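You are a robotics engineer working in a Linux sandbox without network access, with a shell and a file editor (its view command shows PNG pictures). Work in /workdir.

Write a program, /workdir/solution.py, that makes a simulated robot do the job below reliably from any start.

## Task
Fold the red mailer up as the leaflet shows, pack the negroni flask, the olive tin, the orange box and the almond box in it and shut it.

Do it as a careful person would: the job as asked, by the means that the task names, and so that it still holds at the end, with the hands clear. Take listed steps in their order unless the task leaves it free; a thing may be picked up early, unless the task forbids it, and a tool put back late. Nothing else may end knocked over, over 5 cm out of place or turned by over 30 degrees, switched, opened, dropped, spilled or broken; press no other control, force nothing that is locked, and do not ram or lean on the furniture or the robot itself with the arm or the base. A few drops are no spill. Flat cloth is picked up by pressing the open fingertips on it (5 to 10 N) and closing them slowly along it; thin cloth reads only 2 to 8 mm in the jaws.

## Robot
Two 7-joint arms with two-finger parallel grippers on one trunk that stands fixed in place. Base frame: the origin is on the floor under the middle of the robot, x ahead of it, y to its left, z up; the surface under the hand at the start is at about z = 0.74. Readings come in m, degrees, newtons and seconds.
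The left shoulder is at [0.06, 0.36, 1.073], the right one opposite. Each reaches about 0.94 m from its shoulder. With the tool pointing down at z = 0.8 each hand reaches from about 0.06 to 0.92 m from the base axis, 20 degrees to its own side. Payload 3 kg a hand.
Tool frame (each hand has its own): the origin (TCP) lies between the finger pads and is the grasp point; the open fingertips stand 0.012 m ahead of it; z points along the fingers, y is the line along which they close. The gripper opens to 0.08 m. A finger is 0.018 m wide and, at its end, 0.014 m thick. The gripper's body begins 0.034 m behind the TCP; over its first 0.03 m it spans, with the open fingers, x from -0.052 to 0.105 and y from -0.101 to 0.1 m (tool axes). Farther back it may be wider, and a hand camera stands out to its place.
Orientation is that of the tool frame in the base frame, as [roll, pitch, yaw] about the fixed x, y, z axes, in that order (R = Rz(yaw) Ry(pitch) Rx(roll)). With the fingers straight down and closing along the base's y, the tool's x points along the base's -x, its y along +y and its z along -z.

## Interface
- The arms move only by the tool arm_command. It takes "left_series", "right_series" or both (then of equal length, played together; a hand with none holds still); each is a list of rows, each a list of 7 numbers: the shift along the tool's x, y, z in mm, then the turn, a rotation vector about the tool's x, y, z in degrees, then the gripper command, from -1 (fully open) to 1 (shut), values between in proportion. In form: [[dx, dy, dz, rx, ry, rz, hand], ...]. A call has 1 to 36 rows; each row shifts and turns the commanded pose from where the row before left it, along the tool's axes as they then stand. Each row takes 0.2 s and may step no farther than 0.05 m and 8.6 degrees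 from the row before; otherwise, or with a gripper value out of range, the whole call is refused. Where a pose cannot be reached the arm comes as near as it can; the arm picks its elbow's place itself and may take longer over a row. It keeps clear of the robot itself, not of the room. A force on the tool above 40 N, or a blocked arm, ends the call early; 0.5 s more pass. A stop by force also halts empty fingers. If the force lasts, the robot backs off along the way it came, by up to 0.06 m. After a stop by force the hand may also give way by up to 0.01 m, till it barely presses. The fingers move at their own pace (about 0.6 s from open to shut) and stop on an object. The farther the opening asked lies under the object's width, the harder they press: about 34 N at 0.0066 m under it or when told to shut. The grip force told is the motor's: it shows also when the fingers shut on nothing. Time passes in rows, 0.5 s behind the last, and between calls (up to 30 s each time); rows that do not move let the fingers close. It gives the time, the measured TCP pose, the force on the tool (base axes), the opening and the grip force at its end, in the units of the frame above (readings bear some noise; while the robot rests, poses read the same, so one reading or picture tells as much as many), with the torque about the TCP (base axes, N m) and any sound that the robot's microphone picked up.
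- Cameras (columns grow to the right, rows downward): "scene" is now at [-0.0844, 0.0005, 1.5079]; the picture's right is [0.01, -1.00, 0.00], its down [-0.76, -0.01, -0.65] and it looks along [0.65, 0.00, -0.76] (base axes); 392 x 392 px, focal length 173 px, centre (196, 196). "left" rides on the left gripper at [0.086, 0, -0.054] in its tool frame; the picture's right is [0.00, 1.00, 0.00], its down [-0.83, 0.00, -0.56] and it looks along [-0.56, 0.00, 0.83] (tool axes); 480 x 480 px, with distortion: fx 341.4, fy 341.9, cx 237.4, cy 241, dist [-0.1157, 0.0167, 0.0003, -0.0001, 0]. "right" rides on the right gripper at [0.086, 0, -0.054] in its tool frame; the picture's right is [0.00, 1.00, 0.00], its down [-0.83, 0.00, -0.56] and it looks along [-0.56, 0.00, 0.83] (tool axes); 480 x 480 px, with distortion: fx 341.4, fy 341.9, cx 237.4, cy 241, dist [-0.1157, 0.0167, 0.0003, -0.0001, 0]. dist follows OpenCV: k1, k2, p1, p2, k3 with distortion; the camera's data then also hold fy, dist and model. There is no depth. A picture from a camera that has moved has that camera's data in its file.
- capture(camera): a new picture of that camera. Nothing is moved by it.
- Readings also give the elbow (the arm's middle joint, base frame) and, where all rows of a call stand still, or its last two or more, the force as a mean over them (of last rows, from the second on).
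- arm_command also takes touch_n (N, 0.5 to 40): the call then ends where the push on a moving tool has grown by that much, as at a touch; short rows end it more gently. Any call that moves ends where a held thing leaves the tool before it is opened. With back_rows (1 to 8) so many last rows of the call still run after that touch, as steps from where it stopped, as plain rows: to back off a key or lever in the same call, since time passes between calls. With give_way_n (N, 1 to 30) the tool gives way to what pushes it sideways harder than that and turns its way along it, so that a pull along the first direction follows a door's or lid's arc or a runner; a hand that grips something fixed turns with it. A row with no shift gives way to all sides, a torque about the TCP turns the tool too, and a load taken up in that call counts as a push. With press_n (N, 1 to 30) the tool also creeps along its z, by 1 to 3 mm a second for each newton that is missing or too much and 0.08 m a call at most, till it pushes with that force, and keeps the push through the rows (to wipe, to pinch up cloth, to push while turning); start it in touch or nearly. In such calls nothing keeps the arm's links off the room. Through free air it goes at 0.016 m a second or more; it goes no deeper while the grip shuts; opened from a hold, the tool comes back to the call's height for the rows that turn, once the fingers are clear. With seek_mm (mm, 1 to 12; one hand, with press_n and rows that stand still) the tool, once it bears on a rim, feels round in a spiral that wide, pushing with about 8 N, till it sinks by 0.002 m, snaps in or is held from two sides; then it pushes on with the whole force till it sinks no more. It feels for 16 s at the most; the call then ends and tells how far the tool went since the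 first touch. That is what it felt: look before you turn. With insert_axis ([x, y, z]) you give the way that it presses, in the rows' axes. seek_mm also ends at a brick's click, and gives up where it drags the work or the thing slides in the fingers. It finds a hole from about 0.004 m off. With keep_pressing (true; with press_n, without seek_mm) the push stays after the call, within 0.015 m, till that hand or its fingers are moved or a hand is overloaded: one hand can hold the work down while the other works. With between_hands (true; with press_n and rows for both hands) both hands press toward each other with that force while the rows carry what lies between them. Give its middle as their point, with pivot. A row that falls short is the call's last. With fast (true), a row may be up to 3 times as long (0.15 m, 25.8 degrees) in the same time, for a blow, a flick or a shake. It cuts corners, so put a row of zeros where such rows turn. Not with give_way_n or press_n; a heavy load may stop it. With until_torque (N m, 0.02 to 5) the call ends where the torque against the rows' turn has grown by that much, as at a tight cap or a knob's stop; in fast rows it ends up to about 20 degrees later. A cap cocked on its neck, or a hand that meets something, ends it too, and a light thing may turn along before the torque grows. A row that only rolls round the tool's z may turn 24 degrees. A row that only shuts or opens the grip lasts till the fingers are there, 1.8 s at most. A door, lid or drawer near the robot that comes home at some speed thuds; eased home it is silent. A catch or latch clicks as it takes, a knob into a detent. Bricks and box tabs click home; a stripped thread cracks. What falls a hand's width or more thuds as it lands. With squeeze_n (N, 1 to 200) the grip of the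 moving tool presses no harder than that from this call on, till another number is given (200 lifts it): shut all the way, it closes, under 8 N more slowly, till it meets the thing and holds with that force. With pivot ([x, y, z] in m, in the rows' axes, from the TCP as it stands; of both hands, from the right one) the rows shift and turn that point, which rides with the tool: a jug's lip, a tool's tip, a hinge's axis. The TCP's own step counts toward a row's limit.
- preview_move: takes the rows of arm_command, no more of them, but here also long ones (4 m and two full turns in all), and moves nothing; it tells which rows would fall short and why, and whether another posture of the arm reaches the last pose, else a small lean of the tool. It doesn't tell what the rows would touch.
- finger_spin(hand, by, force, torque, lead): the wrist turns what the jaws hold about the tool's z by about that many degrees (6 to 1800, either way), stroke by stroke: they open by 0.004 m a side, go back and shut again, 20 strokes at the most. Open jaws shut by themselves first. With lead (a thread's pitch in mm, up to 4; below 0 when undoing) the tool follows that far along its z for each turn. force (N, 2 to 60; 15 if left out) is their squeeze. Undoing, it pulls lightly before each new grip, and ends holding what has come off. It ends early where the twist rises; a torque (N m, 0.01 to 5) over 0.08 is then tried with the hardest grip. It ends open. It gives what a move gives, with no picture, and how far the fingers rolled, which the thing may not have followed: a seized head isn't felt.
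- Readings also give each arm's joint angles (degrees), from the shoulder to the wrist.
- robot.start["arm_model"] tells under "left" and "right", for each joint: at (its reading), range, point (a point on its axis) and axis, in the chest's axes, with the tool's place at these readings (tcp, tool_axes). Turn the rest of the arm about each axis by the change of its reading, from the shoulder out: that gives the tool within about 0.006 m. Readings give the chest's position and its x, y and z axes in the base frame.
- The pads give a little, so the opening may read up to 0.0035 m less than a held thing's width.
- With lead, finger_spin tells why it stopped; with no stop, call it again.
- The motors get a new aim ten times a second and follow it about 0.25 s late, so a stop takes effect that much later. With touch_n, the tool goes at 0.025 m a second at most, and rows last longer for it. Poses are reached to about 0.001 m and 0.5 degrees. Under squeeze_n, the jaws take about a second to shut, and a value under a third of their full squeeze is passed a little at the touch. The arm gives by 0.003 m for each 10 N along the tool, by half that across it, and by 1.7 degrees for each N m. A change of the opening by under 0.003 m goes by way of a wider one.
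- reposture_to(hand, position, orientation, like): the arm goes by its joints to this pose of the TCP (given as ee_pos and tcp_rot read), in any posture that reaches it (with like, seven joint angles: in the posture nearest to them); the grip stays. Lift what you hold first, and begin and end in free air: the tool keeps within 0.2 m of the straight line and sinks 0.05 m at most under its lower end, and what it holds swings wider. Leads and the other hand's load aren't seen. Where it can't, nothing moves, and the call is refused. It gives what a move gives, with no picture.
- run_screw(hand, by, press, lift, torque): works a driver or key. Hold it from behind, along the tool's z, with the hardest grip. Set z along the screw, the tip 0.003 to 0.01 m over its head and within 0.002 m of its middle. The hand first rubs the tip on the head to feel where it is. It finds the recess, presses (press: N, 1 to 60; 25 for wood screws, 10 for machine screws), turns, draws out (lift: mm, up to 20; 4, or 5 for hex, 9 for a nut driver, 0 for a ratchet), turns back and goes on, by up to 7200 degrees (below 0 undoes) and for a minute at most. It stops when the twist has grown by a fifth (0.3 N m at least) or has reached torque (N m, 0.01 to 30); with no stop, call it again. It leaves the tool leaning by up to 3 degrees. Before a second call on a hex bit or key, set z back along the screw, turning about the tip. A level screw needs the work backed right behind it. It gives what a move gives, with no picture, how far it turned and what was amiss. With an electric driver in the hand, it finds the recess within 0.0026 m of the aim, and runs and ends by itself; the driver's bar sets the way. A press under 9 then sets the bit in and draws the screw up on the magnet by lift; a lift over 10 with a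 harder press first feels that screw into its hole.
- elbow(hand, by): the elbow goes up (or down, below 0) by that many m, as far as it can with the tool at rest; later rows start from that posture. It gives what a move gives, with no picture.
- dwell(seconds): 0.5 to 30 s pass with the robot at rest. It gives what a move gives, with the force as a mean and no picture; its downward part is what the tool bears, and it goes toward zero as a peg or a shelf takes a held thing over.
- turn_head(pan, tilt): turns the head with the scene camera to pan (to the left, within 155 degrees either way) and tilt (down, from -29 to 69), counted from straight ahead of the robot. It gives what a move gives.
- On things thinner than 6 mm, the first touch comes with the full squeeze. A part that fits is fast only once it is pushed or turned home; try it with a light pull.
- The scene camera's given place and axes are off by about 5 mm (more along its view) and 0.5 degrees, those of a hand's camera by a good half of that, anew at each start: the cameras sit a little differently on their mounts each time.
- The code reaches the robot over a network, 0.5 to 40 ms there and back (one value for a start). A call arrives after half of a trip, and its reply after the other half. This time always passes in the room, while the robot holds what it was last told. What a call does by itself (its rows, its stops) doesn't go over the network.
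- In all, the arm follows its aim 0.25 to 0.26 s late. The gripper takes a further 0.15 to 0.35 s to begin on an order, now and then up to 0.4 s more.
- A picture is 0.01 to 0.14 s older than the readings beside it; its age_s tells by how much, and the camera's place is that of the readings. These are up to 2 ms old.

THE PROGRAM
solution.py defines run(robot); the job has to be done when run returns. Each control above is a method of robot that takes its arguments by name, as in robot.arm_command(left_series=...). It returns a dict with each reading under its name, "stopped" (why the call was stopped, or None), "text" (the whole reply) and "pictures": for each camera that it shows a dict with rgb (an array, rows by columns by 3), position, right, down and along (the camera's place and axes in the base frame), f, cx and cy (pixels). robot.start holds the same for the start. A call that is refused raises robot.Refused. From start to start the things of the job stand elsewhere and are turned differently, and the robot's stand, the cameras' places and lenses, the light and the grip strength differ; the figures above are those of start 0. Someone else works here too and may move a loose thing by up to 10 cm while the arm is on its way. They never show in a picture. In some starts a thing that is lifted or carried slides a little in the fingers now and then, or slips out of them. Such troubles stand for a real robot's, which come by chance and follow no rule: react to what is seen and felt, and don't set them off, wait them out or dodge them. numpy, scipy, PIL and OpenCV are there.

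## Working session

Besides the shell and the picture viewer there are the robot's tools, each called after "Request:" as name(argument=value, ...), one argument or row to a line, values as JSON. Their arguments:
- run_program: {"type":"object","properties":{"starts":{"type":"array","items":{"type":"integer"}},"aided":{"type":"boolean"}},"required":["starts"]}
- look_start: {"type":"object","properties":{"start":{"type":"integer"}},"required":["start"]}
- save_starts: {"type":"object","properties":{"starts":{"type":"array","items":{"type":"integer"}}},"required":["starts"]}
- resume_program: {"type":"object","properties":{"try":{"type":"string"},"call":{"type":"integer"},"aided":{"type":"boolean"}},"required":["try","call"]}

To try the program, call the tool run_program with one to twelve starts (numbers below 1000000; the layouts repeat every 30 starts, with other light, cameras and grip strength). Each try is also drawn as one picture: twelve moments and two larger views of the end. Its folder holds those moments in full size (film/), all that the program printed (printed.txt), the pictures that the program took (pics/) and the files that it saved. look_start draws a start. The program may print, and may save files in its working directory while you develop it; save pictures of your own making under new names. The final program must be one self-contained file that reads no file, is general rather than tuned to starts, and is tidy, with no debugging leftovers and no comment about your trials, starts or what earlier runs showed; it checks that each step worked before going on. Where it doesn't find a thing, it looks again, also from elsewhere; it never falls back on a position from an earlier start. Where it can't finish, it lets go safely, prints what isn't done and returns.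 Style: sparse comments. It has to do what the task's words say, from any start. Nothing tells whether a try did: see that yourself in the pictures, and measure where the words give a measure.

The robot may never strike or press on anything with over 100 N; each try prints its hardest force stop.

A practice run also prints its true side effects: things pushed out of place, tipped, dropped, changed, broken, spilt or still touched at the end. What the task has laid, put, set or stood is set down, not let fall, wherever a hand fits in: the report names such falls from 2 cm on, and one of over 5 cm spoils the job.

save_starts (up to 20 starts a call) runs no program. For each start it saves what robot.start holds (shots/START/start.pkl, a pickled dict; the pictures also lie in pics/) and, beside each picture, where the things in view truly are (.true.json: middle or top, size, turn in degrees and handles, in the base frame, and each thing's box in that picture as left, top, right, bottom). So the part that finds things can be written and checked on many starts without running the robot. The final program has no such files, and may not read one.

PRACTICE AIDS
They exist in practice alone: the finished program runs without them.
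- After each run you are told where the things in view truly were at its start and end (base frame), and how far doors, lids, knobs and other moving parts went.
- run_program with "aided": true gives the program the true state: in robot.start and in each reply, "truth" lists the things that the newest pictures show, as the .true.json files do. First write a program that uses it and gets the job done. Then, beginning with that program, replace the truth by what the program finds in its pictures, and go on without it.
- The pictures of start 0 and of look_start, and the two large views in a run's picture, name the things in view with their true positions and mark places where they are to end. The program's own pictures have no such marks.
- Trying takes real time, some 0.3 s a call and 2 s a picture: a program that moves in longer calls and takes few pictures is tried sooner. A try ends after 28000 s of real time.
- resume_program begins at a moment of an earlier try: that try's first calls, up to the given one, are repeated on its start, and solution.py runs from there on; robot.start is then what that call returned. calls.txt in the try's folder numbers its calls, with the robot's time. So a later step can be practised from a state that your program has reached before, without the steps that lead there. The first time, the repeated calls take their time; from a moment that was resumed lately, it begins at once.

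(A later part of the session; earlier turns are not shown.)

Request:
run_program(
  starts=[0,2,4,7,8,15,17,21,22,26],
  aided=true,
)

```text
start 0: the program ran to its end; ended at 7 s after 12 calls; force stops 0; side effects: none; picture: runs/067_start0/film.png
truly, at the start (base frame, m): red mailer middle [0.696, -0.077, 0.741], turned 114.0 degrees; negroni flask middle [0.589, 0.377, 0.749], turned -108.0 degrees; red mailer inside top [0.692, -0.078, 0.743], turned 114.0 degrees; olive tin middle [0.703, 0.253, 0.749], turned 22.0 degrees; orange box middle [0.607, -0.485, 0.749], turned 102.0 degrees; almond box middle [0.62, -0.364, 0.75], turned 73.0 degrees; red mailer left lid wing middle [0.579, -0.248, 0.741], turned to 0.0 degrees (shut 90.0, open 0.0); red mailer left back ear middle [0.666, -0.223, 0.741], turned to 0.0 degrees (shut 90.0, open 0.0); red mailer lid middle [0.536, -0.149, 0.741], turned to -0.0 degrees (shut 90.0, open 0.0); red mailer right inner wall middle [0.617, 0.099, 0.741], turned to 0.0 degrees (shut 90.0, open 0.0); red mailer tuck flap middle [0.46, -0.183, 0.741], turned to -0.0 degrees (shut 90.0, open 0.0); red mailer right wall top middle [0.63, 0.07, 0.741], turned to 0.0 degrees (shut 90.0, open 0.0); red mailer back wall middle [0.615, -0.113, 0.741], turned to -0.0 degrees (shut 90.0, open 0.0); red mailer right back ear middle [0.567, -0.002, 0.741], turned to 0.0 degrees (shut 90.0, open 0.0); red mailer left wall top middle [0.762, -0.224, 0.741], turned to 0.0 degrees (shut 90.0, open 0.0); red mailer left outer wall middle [0.748, -0.194, 0.741], turned to -0.0 degrees (shut 90.0, open 0.0)
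truly, at the end (base frame, m): red mailer middle [0.696, -0.077, 0.741], turned 114.0 degrees; negroni flask middle [0.589, 0.377, 0.749], turned -108.0 degrees; red mailer inside top [0.692, -0.078, 0.743], turned 114.0 degrees; olive tin middle [0.703, 0.253, 0.749], turned 22.0 degrees; orange box middle [0.607, -0.485, 0.749], turned 102.0 degrees; almond box middle [0.62, -0.364, 0.75], turned 73.0 degrees; red mailer left back ear middle [0.666, -0.223, 0.741], turned to 0.0 degrees (shut 90.0, open 0.0); red mailer left lid wing middle [0.579, -0.248, 0.741], turned to 0.0 degrees (shut 90.0, open 0.0); red mailer back wall middle [0.615, -0.113, 0.741], turned to -0.0 degrees (shut 90.0, open 0.0); red mailer left outer wall middle [0.748, -0.194, 0.741], turned to -0.0 degrees (shut 90.0, open 0.0); red mailer right inner wall middle [0.617, 0.099, 0.741], turned to 0.0 degrees (shut 90.0, open 0.0); red mailer lid middle [0.536, -0.149, 0.741], turned to -0.0 degrees (shut 90.0, open 0.0); red mailer left wall top middle [0.762, -0.224, 0.741], turned to 0.0 degrees (shut 90.0, open 0.0); red mailer right wall top middle [0.63, 0.07, 0.741], turned to 0.0 degrees (shut 90.0, open 0.0); red mailer left inner wall middle [0.775, -0.253, 0.741], turned to 0.0 degrees (shut 90.0, open 0.0); red mailer right front ear middle [0.726, 0.069, 0.741], turned to -0.0 degrees (shut 90.0, open 0.0)
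truly, parts that move: red mailer left lid wing turns from 90 (shut) to 0 (open) degrees: 0 at the start, 0 to 0 on the way, 0 at the end; red mailer left back ear turns from 90 (shut) to 0 (open) degrees: 0 at the start, 0 to 0 on the way, 0 at the end; red mailer lid turns from 90 (shut) to 0 (open) degrees: -0 at the start, -0 to -0 on the way, -0 at the end; red mailer right inner wall turns from 90 (shut) to 0 (open) degrees: 0 at the start, 0 to 0 on the way, 0 at the end; red mailer tuck flap turns from 90 (shut) to 0 (open) degrees: -0 at the start, -0 to -0 on the way, -0 at the end; red mailer right wall top turns from 90 (shut) to 0 (open) degrees: 0 at the start, 0 to 0 on the way, 0 at the end; red mailer back wall turns from 90 (shut) to 0 (open) degrees: -0 at the start, -0 to -0 on the way, -0 at the end; red mailer right back ear turns from 90 (shut) to 0 (open) degrees: 0 at the start, 0 to 0 on the way, 0 at the end

start 2: the program ran to its end; ended at 9 s after 12 calls; force stops 0; side effects: none; picture: runs/067_start2/film.png
truly, at the start (base frame, m): red mailer middle [0.454, -0.107, 0.741], turned -91.0 degrees; negroni flask middle [0.493, 0.258, 0.749], turned -28.0 degrees; red mailer inside top [0.458, -0.107, 0.743], turned -91.0 degrees; olive tin middle [0.633, 0.197, 0.749], turned 147.0 degrees; orange box middle [0.477, -0.439, 0.749], turned -60.0 degrees; almond box middle [0.674, -0.435, 0.75], turned 10.0 degrees; red mailer left wall top middle [0.458, 0.054, 0.741], turned to 0.0 degrees (shut 90.0, open 0.0); red mailer left back ear middle [0.544, 0.012, 0.741], turned to 0.0 degrees (shut 90.0, open 0.0); red mailer left inner wall middle [0.459, 0.086, 0.741], turned to 0.0 degrees (shut 90.0, open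 0.0); red mailer left outer wall middle [0.457, 0.021, 0.741], turned to -0.0 degrees (shut 90.0, open 0.0); red mailer right back ear middle [0.539, -0.23, 0.741], turned to 0.0 degrees (shut 90.0, open 0.0); red mailer right wall top middle [0.451, -0.268, 0.741], turned to 0.0 degrees (shut 90.0, open 0.0); red mailer right inner wall middle [0.45, -0.3, 0.741], turned to 0.0 degrees (shut 90.0, open 0.0); red mailer right outer wall middle [0.451, -0.235, 0.741], turned to -0.0 degrees (shut 90.0, open 0.0); red mailer left lid wing middle [0.633, -0.002, 0.741], turned to 0.0 degrees (shut 90.0, open 0.0); red mailer left front ear middle [0.37, 0.016, 0.741], turned to -0.0 degrees (shut 90.0, open 0.0)
truly, at the end (base frame, m): red mailer middle [0.454, -0.107, 0.741], turned -91.0 degrees; negroni flask middle [0.493, 0.258, 0.749], turned -28.0 degrees; red mailer inside top [0.458, -0.107, 0.743], turned -91.0 degrees; olive tin middle [0.633, 0.197, 0.749], turned 147.0 degrees; orange box middle [0.477, -0.439, 0.749], turned -60.0 degrees; almond box middle [0.674, -0.435, 0.75], turned 10.0 degrees; red mailer right lid wing middle [0.628, -0.22, 0.741], turned to 0.0 degrees (shut 90.0, open 0.0); red mailer lid middle [0.63, -0.111, 0.741], turned to -0.0 degrees (shut 90.0, open 0.0); red mailer right back ear middle [0.539, -0.23, 0.741], turned to 0.0 degrees (shut 90.0, open 0.0); red mailer tuck flap middle [0.713, -0.113, 0.741], turned to -0.0 degrees (shut 90.0, open 0.0); red mailer back wall middle [0.543, -0.109, 0.741], turned to -0.0 degrees (shut 90.0, open 0.0); red mailer right outer wall middle [0.451, -0.235, 0.741], turned to -0.0 degrees (shut 90.0, open 0.0); red mailer left lid wing middle [0.633, -0.002, 0.741], turned to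 0.0 degrees (shut 90.0, open 0.0); red mailer right wall top middle [0.451, -0.268, 0.741], turned to 0.0 degrees (shut 90.0, open 0.0); red mailer left back ear middle [0.544, 0.012, 0.741], turned to 0.0 degrees (shut 90.0, open 0.0); red mailer left inner wall middle [0.459, 0.086, 0.741], turned to 0.0 degrees (shut 90.0, open 0.0)
truly, parts that move: red mailer left wall top turns from 90 (shut) to 0 (open) degrees: 0 at the start, 0 to 0 on the way, 0 at the end; red mailer left back ear turns from 90 (shut) to 0 (open) degrees: 0 at the start, 0 to 0 on the way, 0 at the end; red mailer left inner wall turns from 90 (shut) to 0 (open) degrees: 0 at the start, 0 to 0 on the way, 0 at the end; red mailer left outer wall turns from 90 (shut) to 0 (open) degrees: -0 at the start, -0 to -0 on the way, -0 at the end; red mailer right back ear turns from 90 (shut) to 0 (open) degrees: 0 at the start, 0 to 0 on the way, 0 at the end; red mailer right wall top turns from 90 (shut) to 0 (open) degrees: 0 at the start, 0 to 0 on the way, 0 at the end; red mailer right inner wall turns from 90 (shut) to 0 (open) degrees: 0 at the start, 0 to 0 on the way, 0 at the end; red mailer right outer wall turns from 90 (shut) to 0 (open) degrees: -0 at the start, -0 to -0 on the way, -0 at the end

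start 4: the program ran to its end; ended at 7 s after 12 calls; force stops 0; side effects: none; picture: runs/067_start4/film.png
truly, at the start (base frame, m): red mailer middle [0.663, 0.06, 0.741], turned 74.0 degrees; negroni flask middle [0.754, 0.317, 0.749], turned 24.0 degrees; red mailer inside top [0.659, 0.061, 0.743], turned 74.0 degrees; olive tin middle [0.753, 0.45, 0.749], turned -129.0 degrees; orange box middle [0.559, -0.325, 0.749], turned 124.0 degrees; almond box middle [0.688, -0.201, 0.75], turned -81.0 degrees; red mailer right lid wing middle [0.523, 0.213, 0.741], turned to 0.0 degrees (shut 90.0, open 0.0); red mailer right back ear middle [0.612, 0.2, 0.741], turned to 0.0 degrees (shut 90.0, open 0.0); red mailer right inner wall middle [0.716, 0.246, 0.741], turned to 0.0 degrees (shut 90.0, open 0.0); red mailer right wall top middle [0.707, 0.215, 0.741], turned to 0.0 degrees (shut 90.0, open 0.0); red mailer right outer wall middle [0.698, 0.183, 0.741], turned to -0.0 degrees (shut 90.0, open 0.0); red mailer left inner wall middle [0.61, -0.126, 0.741], turned to 0.0 degrees (shut 90.0, open 0.0); red mailer left wall top middle [0.619, -0.095, 0.741], turned to 0.0 degrees (shut 90.0, open 0.0); red mailer lid middle [0.494, 0.108, 0.741], turned to -0.0 degrees (shut 90.0, open 0.0); red mailer left back ear middle [0.546, -0.033, 0.741], turned to 0.0 degrees (shut 90.0, open 0.0); red mailer back wall middle [0.578, 0.084, 0.741], turned to -0.0 degrees (shut 90.0, open 0.0)
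truly, at the end (base frame, m): red mailer middle [0.663, 0.06, 0.741], turned 74.0 degrees; negroni flask middle [0.754, 0.317, 0.749], turned 24.0 degrees; red mailer inside top [0.659, 0.061, 0.743], turned 74.0 degrees; olive tin middle [0.753, 0.45, 0.749], turned -129.0 degrees; orange box middle [0.559, -0.325, 0.749], turned 124.0 degrees; almond box middle [0.688, -0.201, 0.75], turned -81.0 degrees; red mailer right back ear middle [0.612, 0.2, 0.741], turned to 0.0 degrees (shut 90.0, open 0.0); red mailer right outer wall middle [0.698, 0.183, 0.741], turned to -0.0 degrees (shut 90.0, open 0.0); red mailer right wall top middle [0.707, 0.215, 0.741], turned to 0.0 degrees (shut 90.0, open 0.0); red mailer left inner wall middle [0.61, -0.126, 0.741], turned to 0.0 degrees (shut 90.0, open 0.0); red mailer right inner wall middle [0.716, 0.246, 0.741], turned to 0.0 degrees (shut 90.0, open 0.0); red mailer left wall top middle [0.619, -0.095, 0.741], turned to 0.0 degrees (shut 90.0, open 0.0); red mailer right lid wing middle [0.523, 0.213, 0.741], turned to 0.0 degrees (shut 90.0, open 0.0); red mailer back wall middle [0.578, 0.084, 0.741], turned to -0.0 degrees (shut 90.0, open 0.0); red mailer left outer wall middle [0.628, -0.063, 0.741], turned to -0.0 degrees (shut 90.0, open 0.0); red mailer left front ear middle [0.714, -0.08, 0.741], turned to -0.0 degrees (shut 90.0, open 0.0)
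truly, parts that move: red mailer right lid wing turns from 90 (shut) to 0 (open) degrees: 0 at the start, 0 to 0 on the way, 0 at the end; red mailer right back ear turns from 90 (shut) to 0 (open) degrees: 0 at the start, 0 to 0 on the way, 0 at the end; red mailer right inner wall turns from 90 (shut) to 0 (open) degrees: 0 at the start, 0 to 0 on the way, 0 at the end; red mailer right wall top turns from 90 (shut) to 0 (open) degrees: 0 at the start, 0 to 0 on the way, 0 at the end; red mailer right outer wall turns from 90 (shut) to 0 (open) degrees: -0 at the start, -0 to -0 on the way, -0 at the end; red mailer left inner wall turns from 90 (shut) to 0 (open) degrees: 0 at the start, 0 to 0 on the way, 0 at the end; red mailer left wall top turns from 90 (shut) to 0 (open) degrees: 0 at the start, 0 to 0 on the way, 0 at the end; red mailer lid turns from 90 (shut) to 0 (open) degrees: -0 at the start, -0 to -0 on the way, -0 at the end

start 7: the program ran to its end; ended at 8 s after 12 calls; force stops 0; side effects: none; picture: runs/067_start7/film.png
truly, at the start (base frame, m): red mailer middle [0.668, -0.166, 0.741], turned -3.0 degrees; negroni flask middle [0.498, 0.148, 0.749], turned 34.0 degrees; red mailer inside top [0.668, -0.162, 0.743], turned -3.0 degrees; olive tin middle [0.628, 0.185, 0.749], turned 133.0 degrees; orange box middle [0.712, -0.486, 0.749], turned 122.0 degrees; almond box middle [0.626, -0.362, 0.75], turned 29.0 degrees; red mailer left front ear middle [0.543, -0.247, 0.741], turned to -0.0 degrees (shut 90.0, open 0.0); red mailer tuck flap middle [0.681, 0.093, 0.741], turned to -0.0 degrees (shut 90.0, open 0.0); red mailer left inner wall middle [0.475, -0.156, 0.741], turned to 0.0 degrees (shut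 90.0, open 0.0); red mailer left wall top middle [0.507, -0.158, 0.741], turned to 0.0 degrees (shut 90.0, open 0.0); red mailer left outer wall middle [0.54, -0.159, 0.741], turned to -0.0 degrees (shut 90.0, open 0.0); red mailer lid middle [0.677, 0.01, 0.741], turned to -0.0 degrees (shut 90.0, open 0.0); red mailer front wall middle [0.664, -0.254, 0.741], turned to 0.0 degrees (shut 90.0, open 0.0); red mailer left lid wing middle [0.568, 0.016, 0.741], turned to 0.0 degrees (shut 90.0, open 0.0); red mailer right lid wing middle [0.786, 0.005, 0.741], turned to 0.0 degrees (shut 90.0, open 0.0); red mailer left back ear middle [0.552, -0.073, 0.741], turned to 0.0 degrees (shut 90.0, open 0.0)
truly, at the end (base frame, m): red mailer middle [0.668, -0.166, 0.741], turned -3.0 degrees; negroni flask middle [0.498, 0.148, 0.749], turned 34.0 degrees; red mailer inside top [0.668, -0.162, 0.743], turned -3.0 degrees; olive tin middle [0.628, 0.185, 0.749], turned 133.0 degrees; orange box middle [0.712, -0.486, 0.749], turned 122.0 degrees; almond box middle [0.626, -0.362, 0.75], turned 29.0 degrees; red mailer front wall middle [0.664, -0.254, 0.741], turned to 0.0 degrees (shut 90.0, open 0.0); red mailer left outer wall middle [0.54, -0.159, 0.741], turned to -0.0 degrees (shut 90.0, open 0.0); red mailer left front ear middle [0.543, -0.247, 0.741], turned to -0.0 degrees (shut 90.0, open 0.0); red mailer tuck flap middle [0.681, 0.093, 0.741], turned to -0.0 degrees (shut 90.0, open 0.0); red mailer back wall middle [0.673, -0.077, 0.741], turned to -0.0 degrees (shut 90.0, open 0.0); red mailer left wall top middle [0.507, -0.158, 0.741], turned to 0.0 degrees (shut 90.0, open 0.0); red mailer left back ear middle [0.552, -0.073, 0.741], turned to 0.0 degrees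 (shut 90.0, open 0.0); red mailer right front ear middle [0.785, -0.259, 0.741], turned to -0.0 degrees (shut 90.0, open 0.0); red mailer right outer wall middle [0.796, -0.172, 0.741], turned to -0.0 degrees (shut 90.0, open 0.0); red mailer left inner wall middle [0.475, -0.156, 0.741], turned to 0.0 degrees (shut 90.0, open 0.0)
truly, parts that move: red mailer left front ear turns from 90 (shut) to 0 (open) degrees: -0 at the start, -0 to -0 on the way, -0 at the end; red mailer tuck flap turns from 90 (shut) to 0 (open) degrees: -0 at the start, -0 to -0 on the way, -0 at the end; red mailer left inner wall turns from 90 (shut) to 0 (open) degrees: 0 at the start, 0 to 0 on the way, 0 at the end; red mailer left wall top turns from 90 (shut) to 0 (open) degrees: 0 at the start, 0 to 0 on the way, 0 at the end; red mailer left outer wall turns from 90 (shut) to 0 (open) degrees: -0 at the start, -0 to -0 on the way, -0 at the end; red mailer lid turns from 90 (shut) to 0 (open) degrees: -0 at the start, -0 to -0 on the way, -0 at the end; red mailer front wall turns from 90 (shut) to 0 (open) degrees: 0 at the start, 0 to 0 on the way, 0 at the end; red mailer left lid wing turns from 90 (shut) to 0 (open) degrees: 0 at the start, 0 to 0 on the way, 0 at the end

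start 8: the program ran to its end; ended at 7 s after 12 calls; force stops 0; side effects: none; picture: runs/067_start8/film.png
truly, at the start (base frame, m): red mailer middle [0.597, -0.049, 0.741], turned -116.0 degrees; negroni flask middle [0.632, 0.28, 0.749], turned 123.0 degrees; red mailer inside top [0.6, -0.051, 0.743], turned -116.0 degrees; olive tin middle [0.889, 0.238, 0.749], turned -144.0 degrees; orange box middle [0.804, -0.325, 0.749], turned 145.0 degrees; almond box middle [0.596, -0.473, 0.75], turned 112.0 degrees; red mailer left front ear middle [0.573, 0.098, 0.741], turned to -0.0 degrees (shut 90.0, open 0.0); red mailer right inner wall middle [0.511, -0.222, 0.741], turned to 0.0 degrees (shut 90.0, open 0.0); red mailer left wall top middle [0.669, 0.095, 0.741], turned to 0.0 degrees (shut 90.0, open 0.0); red mailer left outer wall middle [0.654, 0.066, 0.741], turned to -0.0 degrees (shut 90.0, open 0.0); red mailer front wall middle [0.518, -0.01, 0.741], turned to 0.0 degrees (shut 90.0, open 0.0); red mailer left inner wall middle [0.683, 0.124, 0.741], turned to 0.0 degrees (shut 90.0, open 0.0); red mailer right wall top middle [0.525, -0.193, 0.741], turned to 0.0 degrees (shut 90.0, open 0.0); red mailer right outer wall middle [0.54, -0.164, 0.741], turned to -0.0 degrees (shut 90.0, open 0.0); red mailer right front ear middle [0.465, -0.119, 0.741], turned to -0.0 degrees (shut 90.0, open 0.0); red mailer right back ear middle [0.621, -0.196, 0.741], turned to 0.0 degrees (shut 90.0, open 0.0)
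truly, at the end (base frame, m): red mailer middle [0.597, -0.049, 0.741], turned -116.0 degrees; negroni flask middle [0.632, 0.28, 0.749], turned 123.0 degrees; red mailer inside top [0.6, -0.051, 0.743], turned -116.0 degrees; olive tin middle [0.889, 0.238, 0.749], turned -144.0 degrees; orange box middle [0.804, -0.325, 0.749], turned 145.0 degrees; almond box middle [0.596, -0.473, 0.75], turned 112.0 degrees; red mailer right back ear middle [0.621, -0.196, 0.741], turned to 0.0 degrees (shut 90.0, open 0.0); red mailer right lid wing middle [0.707, -0.225, 0.741], turned to 0.0 degrees (shut 90.0, open 0.0); red mailer left inner wall middle [0.683, 0.124, 0.741], turned to 0.0 degrees (shut 90.0, open 0.0); red mailer left wall top middle [0.669, 0.095, 0.741], turned to 0.0 degrees (shut 90.0, open 0.0); red mailer right outer wall middle [0.54, -0.164, 0.741], turned to -0.0 degrees (shut 90.0, open 0.0); red mailer right wall top middle [0.525, -0.193, 0.741], turned to 0.0 degrees (shut 90.0, open 0.0); red mailer back wall middle [0.676, -0.088, 0.741], turned to -0.0 degrees (shut 90.0, open 0.0); red mailer left front ear middle [0.573, 0.098, 0.741], turned to -0.0 degrees (shut 90.0, open 0.0); red mailer right inner wall middle [0.511, -0.222, 0.741], turned to 0.0 degrees (shut 90.0, open 0.0); red mailer left outer wall middle [0.654, 0.066, 0.741], turned to -0.0 degrees (shut 90.0, open 0.0)
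truly, parts that move: red mailer left front ear turns from 90 (shut) to 0 (open) degrees: -0 at the start, -0 to -0 on the way, -0 at the end; red mailer right inner wall turns from 90 (shut) to 0 (open) degrees: 0 at the start, 0 to 0 on the way, 0 at the end; red mailer left wall top turns from 90 (shut) to 0 (open) degrees: 0 at the start, 0 to 0 on the way, 0 at the end; red mailer left outer wall turns from 90 (shut) to 0 (open) degrees: -0 at the start, -0 to -0 on the way, -0 at the end; red mailer front wall turns from 90 (shut) to 0 (open) degrees: 0 at the start, 0 to 0 on the way, 0 at the end; red mailer left inner wall turns from 90 (shut) to 0 (open) degrees: 0 at the start, 0 to 0 on the way, 0 at the end; red mailer right wall top turns from 90 (shut) to 0 (open) degrees: 0 at the start, 0 to 0 on the way, 0 at the end; red mailer right outer wall turns from 90 (shut) to 0 (open) degrees: -0 at the start, -0 to -0 on the way, -0 at the end

start 15: the program ran to its end; ended at 8 s after 12 calls; force stops 0; side effects: none; picture: runs/067_start15/film.png
truly, at the start (base frame, m): red mailer middle [0.494, -0.079, 0.741], turned -89.0 degrees; negroni flask middle [0.483, 0.219, 0.749], turned 116.0 degrees; red mailer inside top [0.498, -0.079, 0.743], turned -89.0 degrees; olive tin middle [0.688, 0.105, 0.749], turned -56.0 degrees; orange box middle [0.537, -0.531, 0.749], turned -124.0 degrees; almond box middle [0.507, -0.377, 0.75], turned 47.0 degrees; red mailer right inner wall middle [0.498, -0.272, 0.741], turned to 0.0 degrees (shut 90.0, open 0.0); red mailer right wall top middle [0.497, -0.24, 0.741], turned to 0.0 degrees (shut 90.0, open 0.0); red mailer left wall top middle [0.491, 0.082, 0.741], turned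 to 0.0 degrees (shut 90.0, open 0.0); red mailer left outer wall middle [0.492, 0.049, 0.741], turned to -0.0 degrees (shut 90.0, open 0.0); red mailer left inner wall middle [0.491, 0.114, 0.741], turned to 0.0 degrees (shut 90.0, open 0.0); red mailer left front ear middle [0.405, 0.041, 0.741], turned to -0.0 degrees (shut 90.0, open 0.0); red mailer right outer wall middle [0.496, -0.207, 0.741], turned to -0.0 degrees (shut 90.0, open 0.0); red mailer right back ear middle [0.583, -0.198, 0.741], turned to 0.0 degrees (shut 90.0, open 0.0); red mailer left back ear middle [0.579, 0.044, 0.741], turned to 0.0 degrees (shut 90.0, open 0.0); red mailer right front ear middle [0.409, -0.201, 0.741], turned to -0.0 degrees (shut 90.0, open 0.0)
truly, at the end (base frame, m): red mailer middle [0.494, -0.079, 0.741], turned -89.0 degrees; negroni flask middle [0.483, 0.219, 0.749], turned 116.0 degrees; red mailer inside top [0.498, -0.079, 0.743], turned -89.0 degrees; olive tin middle [0.688, 0.105, 0.749], turned -56.0 degrees; orange box middle [0.537, -0.531, 0.749], turned -124.0 degrees; almond box middle [0.507, -0.377, 0.75], turned 47.0 degrees; red mailer right lid wing middle [0.673, -0.184, 0.741], turned to 0.0 degrees (shut 90.0, open 0.0); red mailer right back ear middle [0.583, -0.198, 0.741], turned to 0.0 degrees (shut 90.0, open 0.0); red mailer lid middle [0.67, -0.076, 0.741], turned to -0.0 degrees (shut 90.0, open 0.0); red mailer back wall middle [0.583, -0.077, 0.741], turned to -0.0 degrees (shut 90.0, open 0.0); red mailer right outer wall middle [0.496, -0.207, 0.741], turned to -0.0 degrees (shut 90.0, open 0.0); red mailer right wall top middle [0.497, -0.24, 0.741], turned to 0.0 degrees (shut 90.0, open 0.0); red mailer right inner wall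 middle [0.498, -0.272, 0.741], turned to 0.0 degrees (shut 90.0, open 0.0); red mailer left back ear middle [0.579, 0.044, 0.741], turned to 0.0 degrees (shut 90.0, open 0.0); red mailer left lid wing middle [0.669, 0.033, 0.741], turned to 0.0 degrees (shut 90.0, open 0.0); red mailer tuck flap middle [0.753, -0.074, 0.741], turned to -0.0 degrees (shut 90.0, open 0.0)
truly, parts that move: red mailer right inner wall turns from 90 (shut) to 0 (open) degrees: 0 at the start, 0 to 0 on the way, 0 at the end; red mailer right wall top turns from 90 (shut) to 0 (open) degrees: 0 at the start, 0 to 0 on the way, 0 at the end; red mailer left wall top turns from 90 (shut) to 0 (open) degrees: 0 at the start, 0 to 0 on the way, 0 at the end; red mailer left outer wall turns from 90 (shut) to 0 (open) degrees: -0 at the start, -0 to -0 on the way, -0 at the end; red mailer left inner wall turns from 90 (shut) to 0 (open) degrees: 0 at the start, 0 to 0 on the way, 0 at the end; red mailer left front ear turns from 90 (shut) to 0 (open) degrees: -0 at the start, -0 to -0 on the way, -0 at the end; red mailer right outer wall turns from 90 (shut) to 0 (open) degrees: -0 at the start, -0 to -0 on the way, -0 at the end; red mailer right back ear turns from 90 (shut) to 0 (open) degrees: 0 at the start, 0 to 0 on the way, 0 at the end

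start 17: the program ran to its end; ended at 8 s after 12 calls; force stops 0; side effects: none; picture: runs/067_start17/film.png
truly, at the start (base frame, m): red mailer middle [0.614, -0.158, 0.741], turned -89.0 degrees; negroni flask middle [0.583, 0.148, 0.749], turned 19.0 degrees; red mailer inside top [0.618, -0.158, 0.743], turned -89.0 degrees; olive tin middle [0.763, 0.081, 0.749], turned 68.0 degrees; orange box middle [0.796, -0.448, 0.749], turned -156.0 degrees; almond box middle [0.692, -0.44, 0.75], turned 15.0 degrees; red mailer left inner wall middle [0.61, 0.035, 0.741], turned to 0.0 degrees (shut 90.0, open 0.0); red mailer left wall top middle [0.611, 0.003, 0.741], turned to 0.0 degrees (shut 90.0, open 0.0); red mailer right front ear middle [0.53, -0.281, 0.741], turned to -0.0 degrees (shut 90.0, open 0.0); red mailer left front ear middle [0.525, -0.039, 0.741], turned to -0.0 degrees (shut 90.0, open 0.0); red mailer left outer wall middle [0.612, -0.03, 0.741], turned to -0.0 degrees (shut 90.0, open 0.0); red mailer right wall top middle [0.618, -0.319, 0.741], turned to 0.0 degrees (shut 90.0, open 0.0); red mailer right inner wall middle [0.618, -0.351, 0.741], turned to 0.0 degrees (shut 90.0, open 0.0); red mailer right outer wall middle [0.617, -0.286, 0.741], turned to -0.0 degrees (shut 90.0, open 0.0); red mailer left back ear middle [0.699, -0.035, 0.741], turned to 0.0 degrees (shut 90.0, open 0.0); red mailer front wall middle [0.526, -0.16, 0.741], turned to 0.0 degrees (shut 90.0, open 0.0)
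truly, at the end (base frame, m): red mailer middle [0.614, -0.158, 0.741], turned -89.0 degrees; negroni flask middle [0.583, 0.148, 0.749], turned 19.0 degrees; red mailer inside top [0.618, -0.158, 0.743], turned -89.0 degrees; olive tin middle [0.763, 0.081, 0.749], turned 68.0 degrees; orange box middle [0.796, -0.448, 0.749], turned -156.0 degrees; almond box middle [0.692, -0.44, 0.75], turned 15.0 degrees; red mailer back wall middle [0.703, -0.156, 0.741], turned to -0.0 degrees (shut 90.0, open 0.0); red mailer right outer wall middle [0.617, -0.286, 0.741], turned to -0.0 degrees (shut 90.0, open 0.0); red mailer right back ear middle [0.704, -0.277, 0.741], turned to 0.0 degrees (shut 90.0, open 0.0); red mailer front wall middle [0.526, -0.16, 0.741], turned to 0.0 degrees (shut 90.0, open 0.0); red mailer right wall top middle [0.618, -0.319, 0.741], turned to 0.0 degrees (shut 90.0, open 0.0); red mailer right front ear middle [0.53, -0.281, 0.741], turned to -0.0 degrees (shut 90.0, open 0.0); red mailer right inner wall middle [0.618, -0.351, 0.741], turned to 0.0 degrees (shut 90.0, open 0.0); red mailer lid middle [0.79, -0.154, 0.741], turned to -0.0 degrees (shut 90.0, open 0.0); red mailer right lid wing middle [0.793, -0.263, 0.741], turned to 0.0 degrees (shut 90.0, open 0.0); red mailer left inner wall middle [0.61, 0.035, 0.741], turned to 0.0 degrees (shut 90.0, open 0.0)
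truly, parts that move: red mailer left inner wall turns from 90 (shut) to 0 (open) degrees: 0 at the start, 0 to 0 on the way, 0 at the end; red mailer left wall top turns from 90 (shut) to 0 (open) degrees: 0 at the start, 0 to 0 on the way, 0 at the end; red mailer right front ear turns from 90 (shut) to 0 (open) degrees: -0 at the start, -0 to -0 on the way, -0 at the end; red mailer left front ear turns from 90 (shut) to 0 (open) degrees: -0 at the start, -0 to -0 on the way, -0 at the end; red mailer left outer wall turns from 90 (shut) to 0 (open) degrees: -0 at the start, -0 to -0 on the way, -0 at the end; red mailer right wall top turns from 90 (shut) to 0 (open) degrees: 0 at the start, 0 to 0 on the way, 0 at the end; red mailer right inner wall turns from 90 (shut) to 0 (open) degrees: 0 at the start, 0 to 0 on the way, 0 at the end; red mailer right outer wall turns from 90 (shut) to 0 (open) degrees: -0 at the start, -0 to -0 on the way, -0 at the end

start 21: the program ran to its end; ended at 9 s after 12 calls; force stops 0; side effects: none; picture: runs/067_start21/film.png
truly, at the start (base frame, m): red mailer middle [0.565, -0.113, 0.741], turned -109.0 degrees; negroni flask middle [0.532, 0.224, 0.749], turned 40.0 degrees; red mailer inside top [0.568, -0.115, 0.743], turned -109.0 degrees; olive tin middle [0.709, 0.163, 0.749], turned -68.0 degrees; orange box middle [0.777, -0.347, 0.749], turned 61.0 degrees; almond box middle [0.589, -0.538, 0.75], turned 15.0 degrees; red mailer left front ear middle [0.521, 0.029, 0.741], turned to -0.0 degrees (shut 90.0, open 0.0); red mailer right inner wall middle [0.502, -0.296, 0.741], turned to 0.0 degrees (shut 90.0, open 0.0); red mailer right wall top middle [0.512, -0.266, 0.741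], turned to 0.0 degrees (shut 90.0, open 0.0); red mailer right front ear middle [0.443, -0.2, 0.741], turned to -0.0 degrees (shut 90.0, open 0.0); red mailer front wall middle [0.481, -0.085, 0.741], turned to 0.0 degrees (shut 90.0, open 0.0); red mailer right outer wall middle [0.523, -0.235, 0.741], turned to -0.0 degrees (shut 90.0, open 0.0); red mailer left outer wall middle [0.606, 0.008, 0.741], turned to -0.0 degrees (shut 90.0, open 0.0); red mailer left wall top middle [0.617, 0.039, 0.741], turned to 0.0 degrees (shut 90.0, open 0.0); red mailer right back ear middle [0.608, -0.256, 0.741], turned to 0.0 degrees (shut 90.0, open 0.0); red mailer left inner wall middle [0.627, 0.069, 0.741], turned to 0.0 degrees (shut 90.0, open 0.0)
truly, at the end (base frame, m): red mailer middle [0.565, -0.113, 0.741], turned -109.0 degrees; negroni flask middle [0.532, 0.224, 0.749], turned 40.0 degrees; red mailer inside top [0.568, -0.115, 0.743], turned -109.0 degrees; olive tin middle [0.709, 0.163, 0.749], turned -68.0 degrees; orange box middle [0.777, -0.347, 0.749], turned 61.0 degrees; almond box middle [0.589, -0.538, 0.75], turned 15.0 degrees; red mailer back wall middle [0.648, -0.142, 0.741], turned to -0.0 degrees (shut 90.0, open 0.0); red mailer right back ear middle [0.608, -0.256, 0.741], turned to 0.0 degrees (shut 90.0, open 0.0); red mailer right lid wing middle [0.696, -0.274, 0.741], turned to 0.0 degrees (shut 90.0, open 0.0); red mailer lid middle [0.731, -0.17, 0.741], turned to -0.0 degrees (shut 90.0, open 0.0); red mailer right outer wall middle [0.523, -0.235, 0.741], turned to -0.0 degrees (shut 90.0, open 0.0); red mailer left inner wall middle [0.627, 0.069, 0.741], turned to 0.0 degrees (shut 90.0, open 0.0); red mailer right wall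 top middle [0.512, -0.266, 0.741], turned to 0.0 degrees (shut 90.0, open 0.0); red mailer left wall top middle [0.617, 0.039, 0.741], turned to 0.0 degrees (shut 90.0, open 0.0); red mailer right inner wall middle [0.502, -0.296, 0.741], turned to 0.0 degrees (shut 90.0, open 0.0); red mailer tuck flap middle [0.809, -0.198, 0.741], turned to -0.0 degrees (shut 90.0, open 0.0)
truly, parts that move: red mailer left front ear turns from 90 (shut) to 0 (open) degrees: -0 at the start, -0 to -0 on the way, -0 at the end; red mailer right inner wall turns from 90 (shut) to 0 (open) degrees: 0 at the start, 0 to 0 on the way, 0 at the end; red mailer right wall top turns from 90 (shut) to 0 (open) degrees: 0 at the start, 0 to 0 on the way, 0 at the end; red mailer right front ear turns from 90 (shut) to 0 (open) degrees: -0 at the start, -0 to -0 on the way, -0 at the end; red mailer front wall turns from 90 (shut) to 0 (open) degrees: 0 at the start, 0 to 0 on the way, 0 at the end; red mailer right outer wall turns from 90 (shut) to 0 (open) degrees: -0 at the start, -0 to -0 on the way, -0 at the end; red mailer left outer wall turns from 90 (shut) to 0 (open) degrees: -0 at the start, -0 to -0 on the way, -0 at the end; red mailer left wall top turns from 90 (shut) to 0 (open) degrees: 0 at the start, 0 to 0 on the way, 0 at the end

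start 22: the program ran to its end; ended at 8 s after 12 calls; force stops 0; side effects: none; picture: runs/067_start22/film.png
truly, at the start (base frame, m): red mailer middle [0.557, -0.022, 0.741], turned -168.0 degrees; negroni flask middle [0.416, 0.326, 0.749], turned 128.0 degrees; red mailer inside top [0.558, -0.026, 0.743], turned -168.0 degrees; olive tin middle [0.64, 0.281, 0.749], turned -6.0 degrees; orange box middle [0.397, -0.212, 0.749], turned 54.0 degrees; almond box middle [0.386, -0.331, 0.75], turned 0.0 degrees; red mailer lid middle [0.594, -0.194, 0.741], turned to -0.0 degrees (shut 90.0, open 0.0); red mailer tuck flap middle [0.612, -0.275, 0.741], turned to -0.0 degrees (shut 90.0, open 0.0); red mailer left lid wing middle [0.7, -0.172, 0.741], turned to 0.0 degrees (shut 90.0, open 0.0); red mailer back wall middle [0.576, -0.109, 0.741], turned to -0.0 degrees (shut 90.0, open 0.0); red mailer right lid wing middle [0.488, -0.218, 0.741], turned to 0.0 degrees (shut 90.0, open 0.0); red mailer left back ear middle [0.694, -0.082, 0.741], turned to 0.0 degrees (shut 90.0, open 0.0); red mailer right back ear middle [0.457, -0.133, 0.741], turned to 0.0 degrees (shut 90.0, open 0.0); red mailer front wall middle [0.538, 0.064, 0.741], turned to 0.0 degrees (shut 90.0, open 0.0); red mailer right front ear middle [0.42, 0.037, 0.741], turned to -0.0 degrees (shut 90.0, open 0.0); red mailer left outer wall middle [0.682, 0.005, 0.741], turned to -0.0 degrees (shut 90.0, open 0.0)
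truly, at the end (base frame, m): red mailer middle [0.557, -0.022, 0.741], turned -168.0 degrees; negroni flask middle [0.416, 0.326, 0.749], turned 128.0 degrees; red mailer inside top [0.558, -0.026, 0.743], turned -168.0 degrees; olive tin middle [0.64, 0.281, 0.749], turned -6.0 degrees; orange box middle [0.397, -0.212, 0.749], turned 54.0 degrees; almond box middle [0.386, -0.331, 0.75], turned 0.0 degrees; red mailer lid middle [0.594, -0.194, 0.741], turned to -0.0 degrees (shut 90.0, open 0.0); red mailer left lid wing middle [0.7, -0.172, 0.741], turned to 0.0 degrees (shut 90.0, open 0.0); red mailer tuck flap middle [0.612, -0.275, 0.741], turned to -0.0 degrees (shut 90.0, open 0.0); red mailer back wall middle [0.576, -0.109, 0.741], turned to -0.0 degrees (shut 90.0, open 0.0); red mailer left front ear middle [0.657, 0.089, 0.741], turned to -0.0 degrees (shut 90.0, open 0.0); red mailer left back ear middle [0.694, -0.082, 0.741], turned to 0.0 degrees (shut 90.0, open 0.0); red mailer right lid wing middle [0.488, -0.218, 0.741], turned to 0.0 degrees (shut 90.0, open 0.0); red mailer front wall middle [0.538, 0.064, 0.741], turned to 0.0 degrees (shut 90.0, open 0.0); red mailer right back ear middle [0.457, -0.133, 0.741], turned to 0.0 degrees (shut 90.0, open 0.0); red mailer left outer wall middle [0.682, 0.005, 0.741], turned to -0.0 degrees (shut 90.0, open 0.0)
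truly, parts that move: red mailer lid turns from 90 (shut) to 0 (open) degrees: -0 at the start, -0 to -0 on the way, -0 at the end; red mailer tuck flap turns from 90 (shut) to 0 (open) degrees: -0 at the start, -0 to -0 on the way, -0 at the end; red mailer left lid wing turns from 90 (shut) to 0 (open) degrees: 0 at the start, 0 to 0 on the way, 0 at the end; red mailer back wall turns from 90 (shut) to 0 (open) degrees: -0 at the start, -0 to -0 on the way, -0 at the end; red mailer right lid wing turns from 90 (shut) to 0 (open) degrees: 0 at the start, 0 to 0 on the way, 0 at the end; red mailer left back ear turns from 90 (shut) to 0 (open) degrees: 0 at the start, 0 to 0 on the way, 0 at the end; red mailer right back ear turns from 90 (shut) to 0 (open) degrees: 0 at the start, 0 to 0 on the way, 0 at the end; red mailer front wall turns from 90 (shut) to 0 (open) degrees: 0 at the start, 0 to 0 on the way, 0 at the end

start 26: the program ran to its end; ended at 8 s after 12 calls; force stops 0; side effects: none; picture: runs/067_start26/film.png
truly, at the start (base frame, m): red mailer middle [0.697, -0.198, 0.741], turned 81.0 degrees; negroni flask middle [0.844, 0.192, 0.749], turned -172.0 degrees; red mailer inside top [0.693, -0.197, 0.743], turned 81.0 degrees; olive tin middle [0.609, 0.154, 0.749], turned -106.0 degrees; orange box middle [0.611, -0.526, 0.749], turned 22.0 degrees; almond box middle [0.534, -0.394, 0.75], turned -119.0 degrees; red mailer right inner wall middle [0.727, -0.007, 0.741], turned to 0.0 degrees (shut 90.0, open 0.0); red mailer right wall top middle [0.722, -0.039, 0.741], turned to 0.0 degrees (shut 90.0, open 0.0); red mailer right back ear middle [0.63, -0.065, 0.741], turned to 0.0 degrees (shut 90.0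, open 0.0); red mailer right outer wall middle [0.717, -0.071, 0.741], turned to -0.0 degrees (shut 90.0, open 0.0); red mailer left lid wing middle [0.505, -0.277, 0.741], turned to 0.0 degrees (shut 90.0, open 0.0); red mailer right lid wing middle [0.539, -0.063, 0.741], turned to 0.0 degrees (shut 90.0, open 0.0); red mailer right front ear middle [0.802, -0.092, 0.741], turned to -0.0 degrees (shut 90.0, open 0.0); red mailer left back ear middle [0.592, -0.304, 0.741], turned to 0.0 degrees (shut 90.0, open 0.0); red mailer tuck flap middle [0.441, -0.157, 0.741], turned to -0.0 degrees (shut 90.0, open 0.0); red mailer lid middle [0.523, -0.17, 0.741], turned to -0.0 degrees (shut 90.0, open 0.0)
truly, at the end (base frame, m): red mailer middle [0.697, -0.198, 0.741], turned 81.0 degrees; negroni flask middle [0.844, 0.192, 0.749], turned -172.0 degrees; red mailer inside top [0.693, -0.197, 0.743], turned 81.0 degrees; olive tin middle [0.609, 0.154, 0.749], turned -106.0 degrees; orange box middle [0.611, -0.526, 0.749], turned 22.0 degrees; almond box middle [0.534, -0.394, 0.75], turned -119.0 degrees; red mailer back wall middle [0.609, -0.184, 0.741], turned to -0.0 degrees (shut 90.0, open 0.0); red mailer left back ear middle [0.592, -0.304, 0.741], turned to 0.0 degrees (shut 90.0, open 0.0); red mailer lid middle [0.523, -0.17, 0.741], turned to -0.0 degrees (shut 90.0, open 0.0); red mailer left outer wall middle [0.677, -0.324, 0.741], turned to -0.0 degrees (shut 90.0, open 0.0); red mailer right back ear middle [0.63, -0.065, 0.741], turned to 0.0 degrees (shut 90.0, open 0.0); red mailer front wall middle [0.784, -0.212, 0.741], turned to 0.0 degrees (shut 90.0, open 0.0); red mailer right outer wall middle [0.717, -0.071, 0.741], turned to -0.0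 degrees (shut 90.0, open 0.0); red mailer left lid wing middle [0.505, -0.277, 0.741], turned to 0.0 degrees (shut 90.0, open 0.0); red mailer left wall top middle [0.671, -0.357, 0.741], turned to 0.0 degrees (shut 90.0, open 0.0); red mailer right lid wing middle [0.539, -0.063, 0.741], turned to 0.0 degrees (shut 90.0, open 0.0)
truly, parts that move: red mailer right inner wall turns from 90 (shut) to 0 (open) degrees: 0 at the start, 0 to 0 on the way, 0 at the end; red mailer right wall top turns from 90 (shut) to 0 (open) degrees: 0 at the start, 0 to 0 on the way, 0 at the end; red mailer right back ear turns from 90 (shut) to 0 (open) degrees: 0 at the start, 0 to 0 on the way, 0 at the end; red mailer right outer wall turns from 90 (shut) to 0 (open) degrees: -0 at the start, -0 to -0 on the way, -0 at the end; red mailer left lid wing turns from 90 (shut) to 0 (open) degrees: 0 at the start, 0 to 0 on the way, 0 at the end; red mailer right lid wing turns from 90 (shut) to 0 (open) degrees: 0 at the start, 0 to 0 on the way, 0 at the end; red mailer right front ear turns from 90 (shut) to 0 (open) degrees: -0 at the start, -0 to -0 on the way, -0 at the end; red mailer left back ear turns from 90 (shut) to 0 (open) degrees: 0 at the start, 0 to 0 on the way, 0 at the end
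```

```bash
cd /workdir; dev/lg; ls runs | tail -10; ls runs/$(ls runs | tail -1)/pics
```

```text
23:05:44
1 look l[510.8 299. 365.5]F[0.1 0.4 -0.7]q[11 -7 -4 118 2 85 7] r[508.9 -301.3 366.8]F[-0.9 0.4 -0.5]q[4 -8 3 118 2 85 6] box[597 -49 1] y-116 t0 
4 look l[538.9 241.7 297.7]F[-0.5 -0.2 0.5]q[16 -2 0 123 -4 69 -23] r[540.4 -238.2 298.7]F[-0.6 -0.6 0.8]q[9 -2 7 122 -4 69 -23] box[597 -49 1] y-116 t0 
7 look l[600.9 219.8 262.2]F[-0.4 0.3 0.7]q[15 6 1 120 -6 56 -71] r[600.1 -221.7 259.5]F[0.7 0.4 -0.5]q[8 6 8 120 -7 56 -70] box[597 -49 1] y-116 t0 
10 look l[639.5 199.3 189.8]F[0.5 0.1 0.8]q[10 18 6 115 -2 47 -118] r[640.4 -198.6 191.5]F[-0.7 -0.7 0.6]q[4 18 12 115 -5 48 -116] box[597 -49 1] y-116 t0 
067_start0
067_start15
067_start17
067_start2
067_start21
067_start22
067_start26
067_start4
067_start7
067_start8
000_left.json
000_left.png
000_right.json
000_right.png
000_scene.json
000_scene.png
002_left.json
002_left.png
003_right.json
003_right.png
005_left.json
005_left.png
006_right.json
006_right.png
009_left.json
009_left.png
010_right.json
010_right.png
012_left.json
012_left.png
013_right.json
013_right.png
```

```bash
cd /workdir; python3 - <<'E'
import cv2,numpy as np,glob
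rows=[]
for n in (4,8,22):
    fs=sorted(glob.glob(f'runs/067_start{n}/pics/*.png'))[3:]
    rows.append(np.hstack([cv2.resize(cv2.imread(f),(320,320),interpolation=cv2.INTER_AREA) for f in fs[:6]]))
cv2.imwrite('dev/v.png',np.vstack(rows))
E
cat runs/067_start4/pics/002_left.json | tr -d ' \n'
```

```text
{"position":[0.4453,0.3014,1.192],"right":[-0.0021,1.0,0.0006],"down":[0.9486,0.0018,0.3164],"along":[0.3164,0.0013,-0.9486],"f":341.4,"cx":237.4,"cy":241.0,"fy":341.9,"dist":[-0.1157,0.0167,0.0003,-0.0001,0],"model":"radial","age_s":0.041}
```

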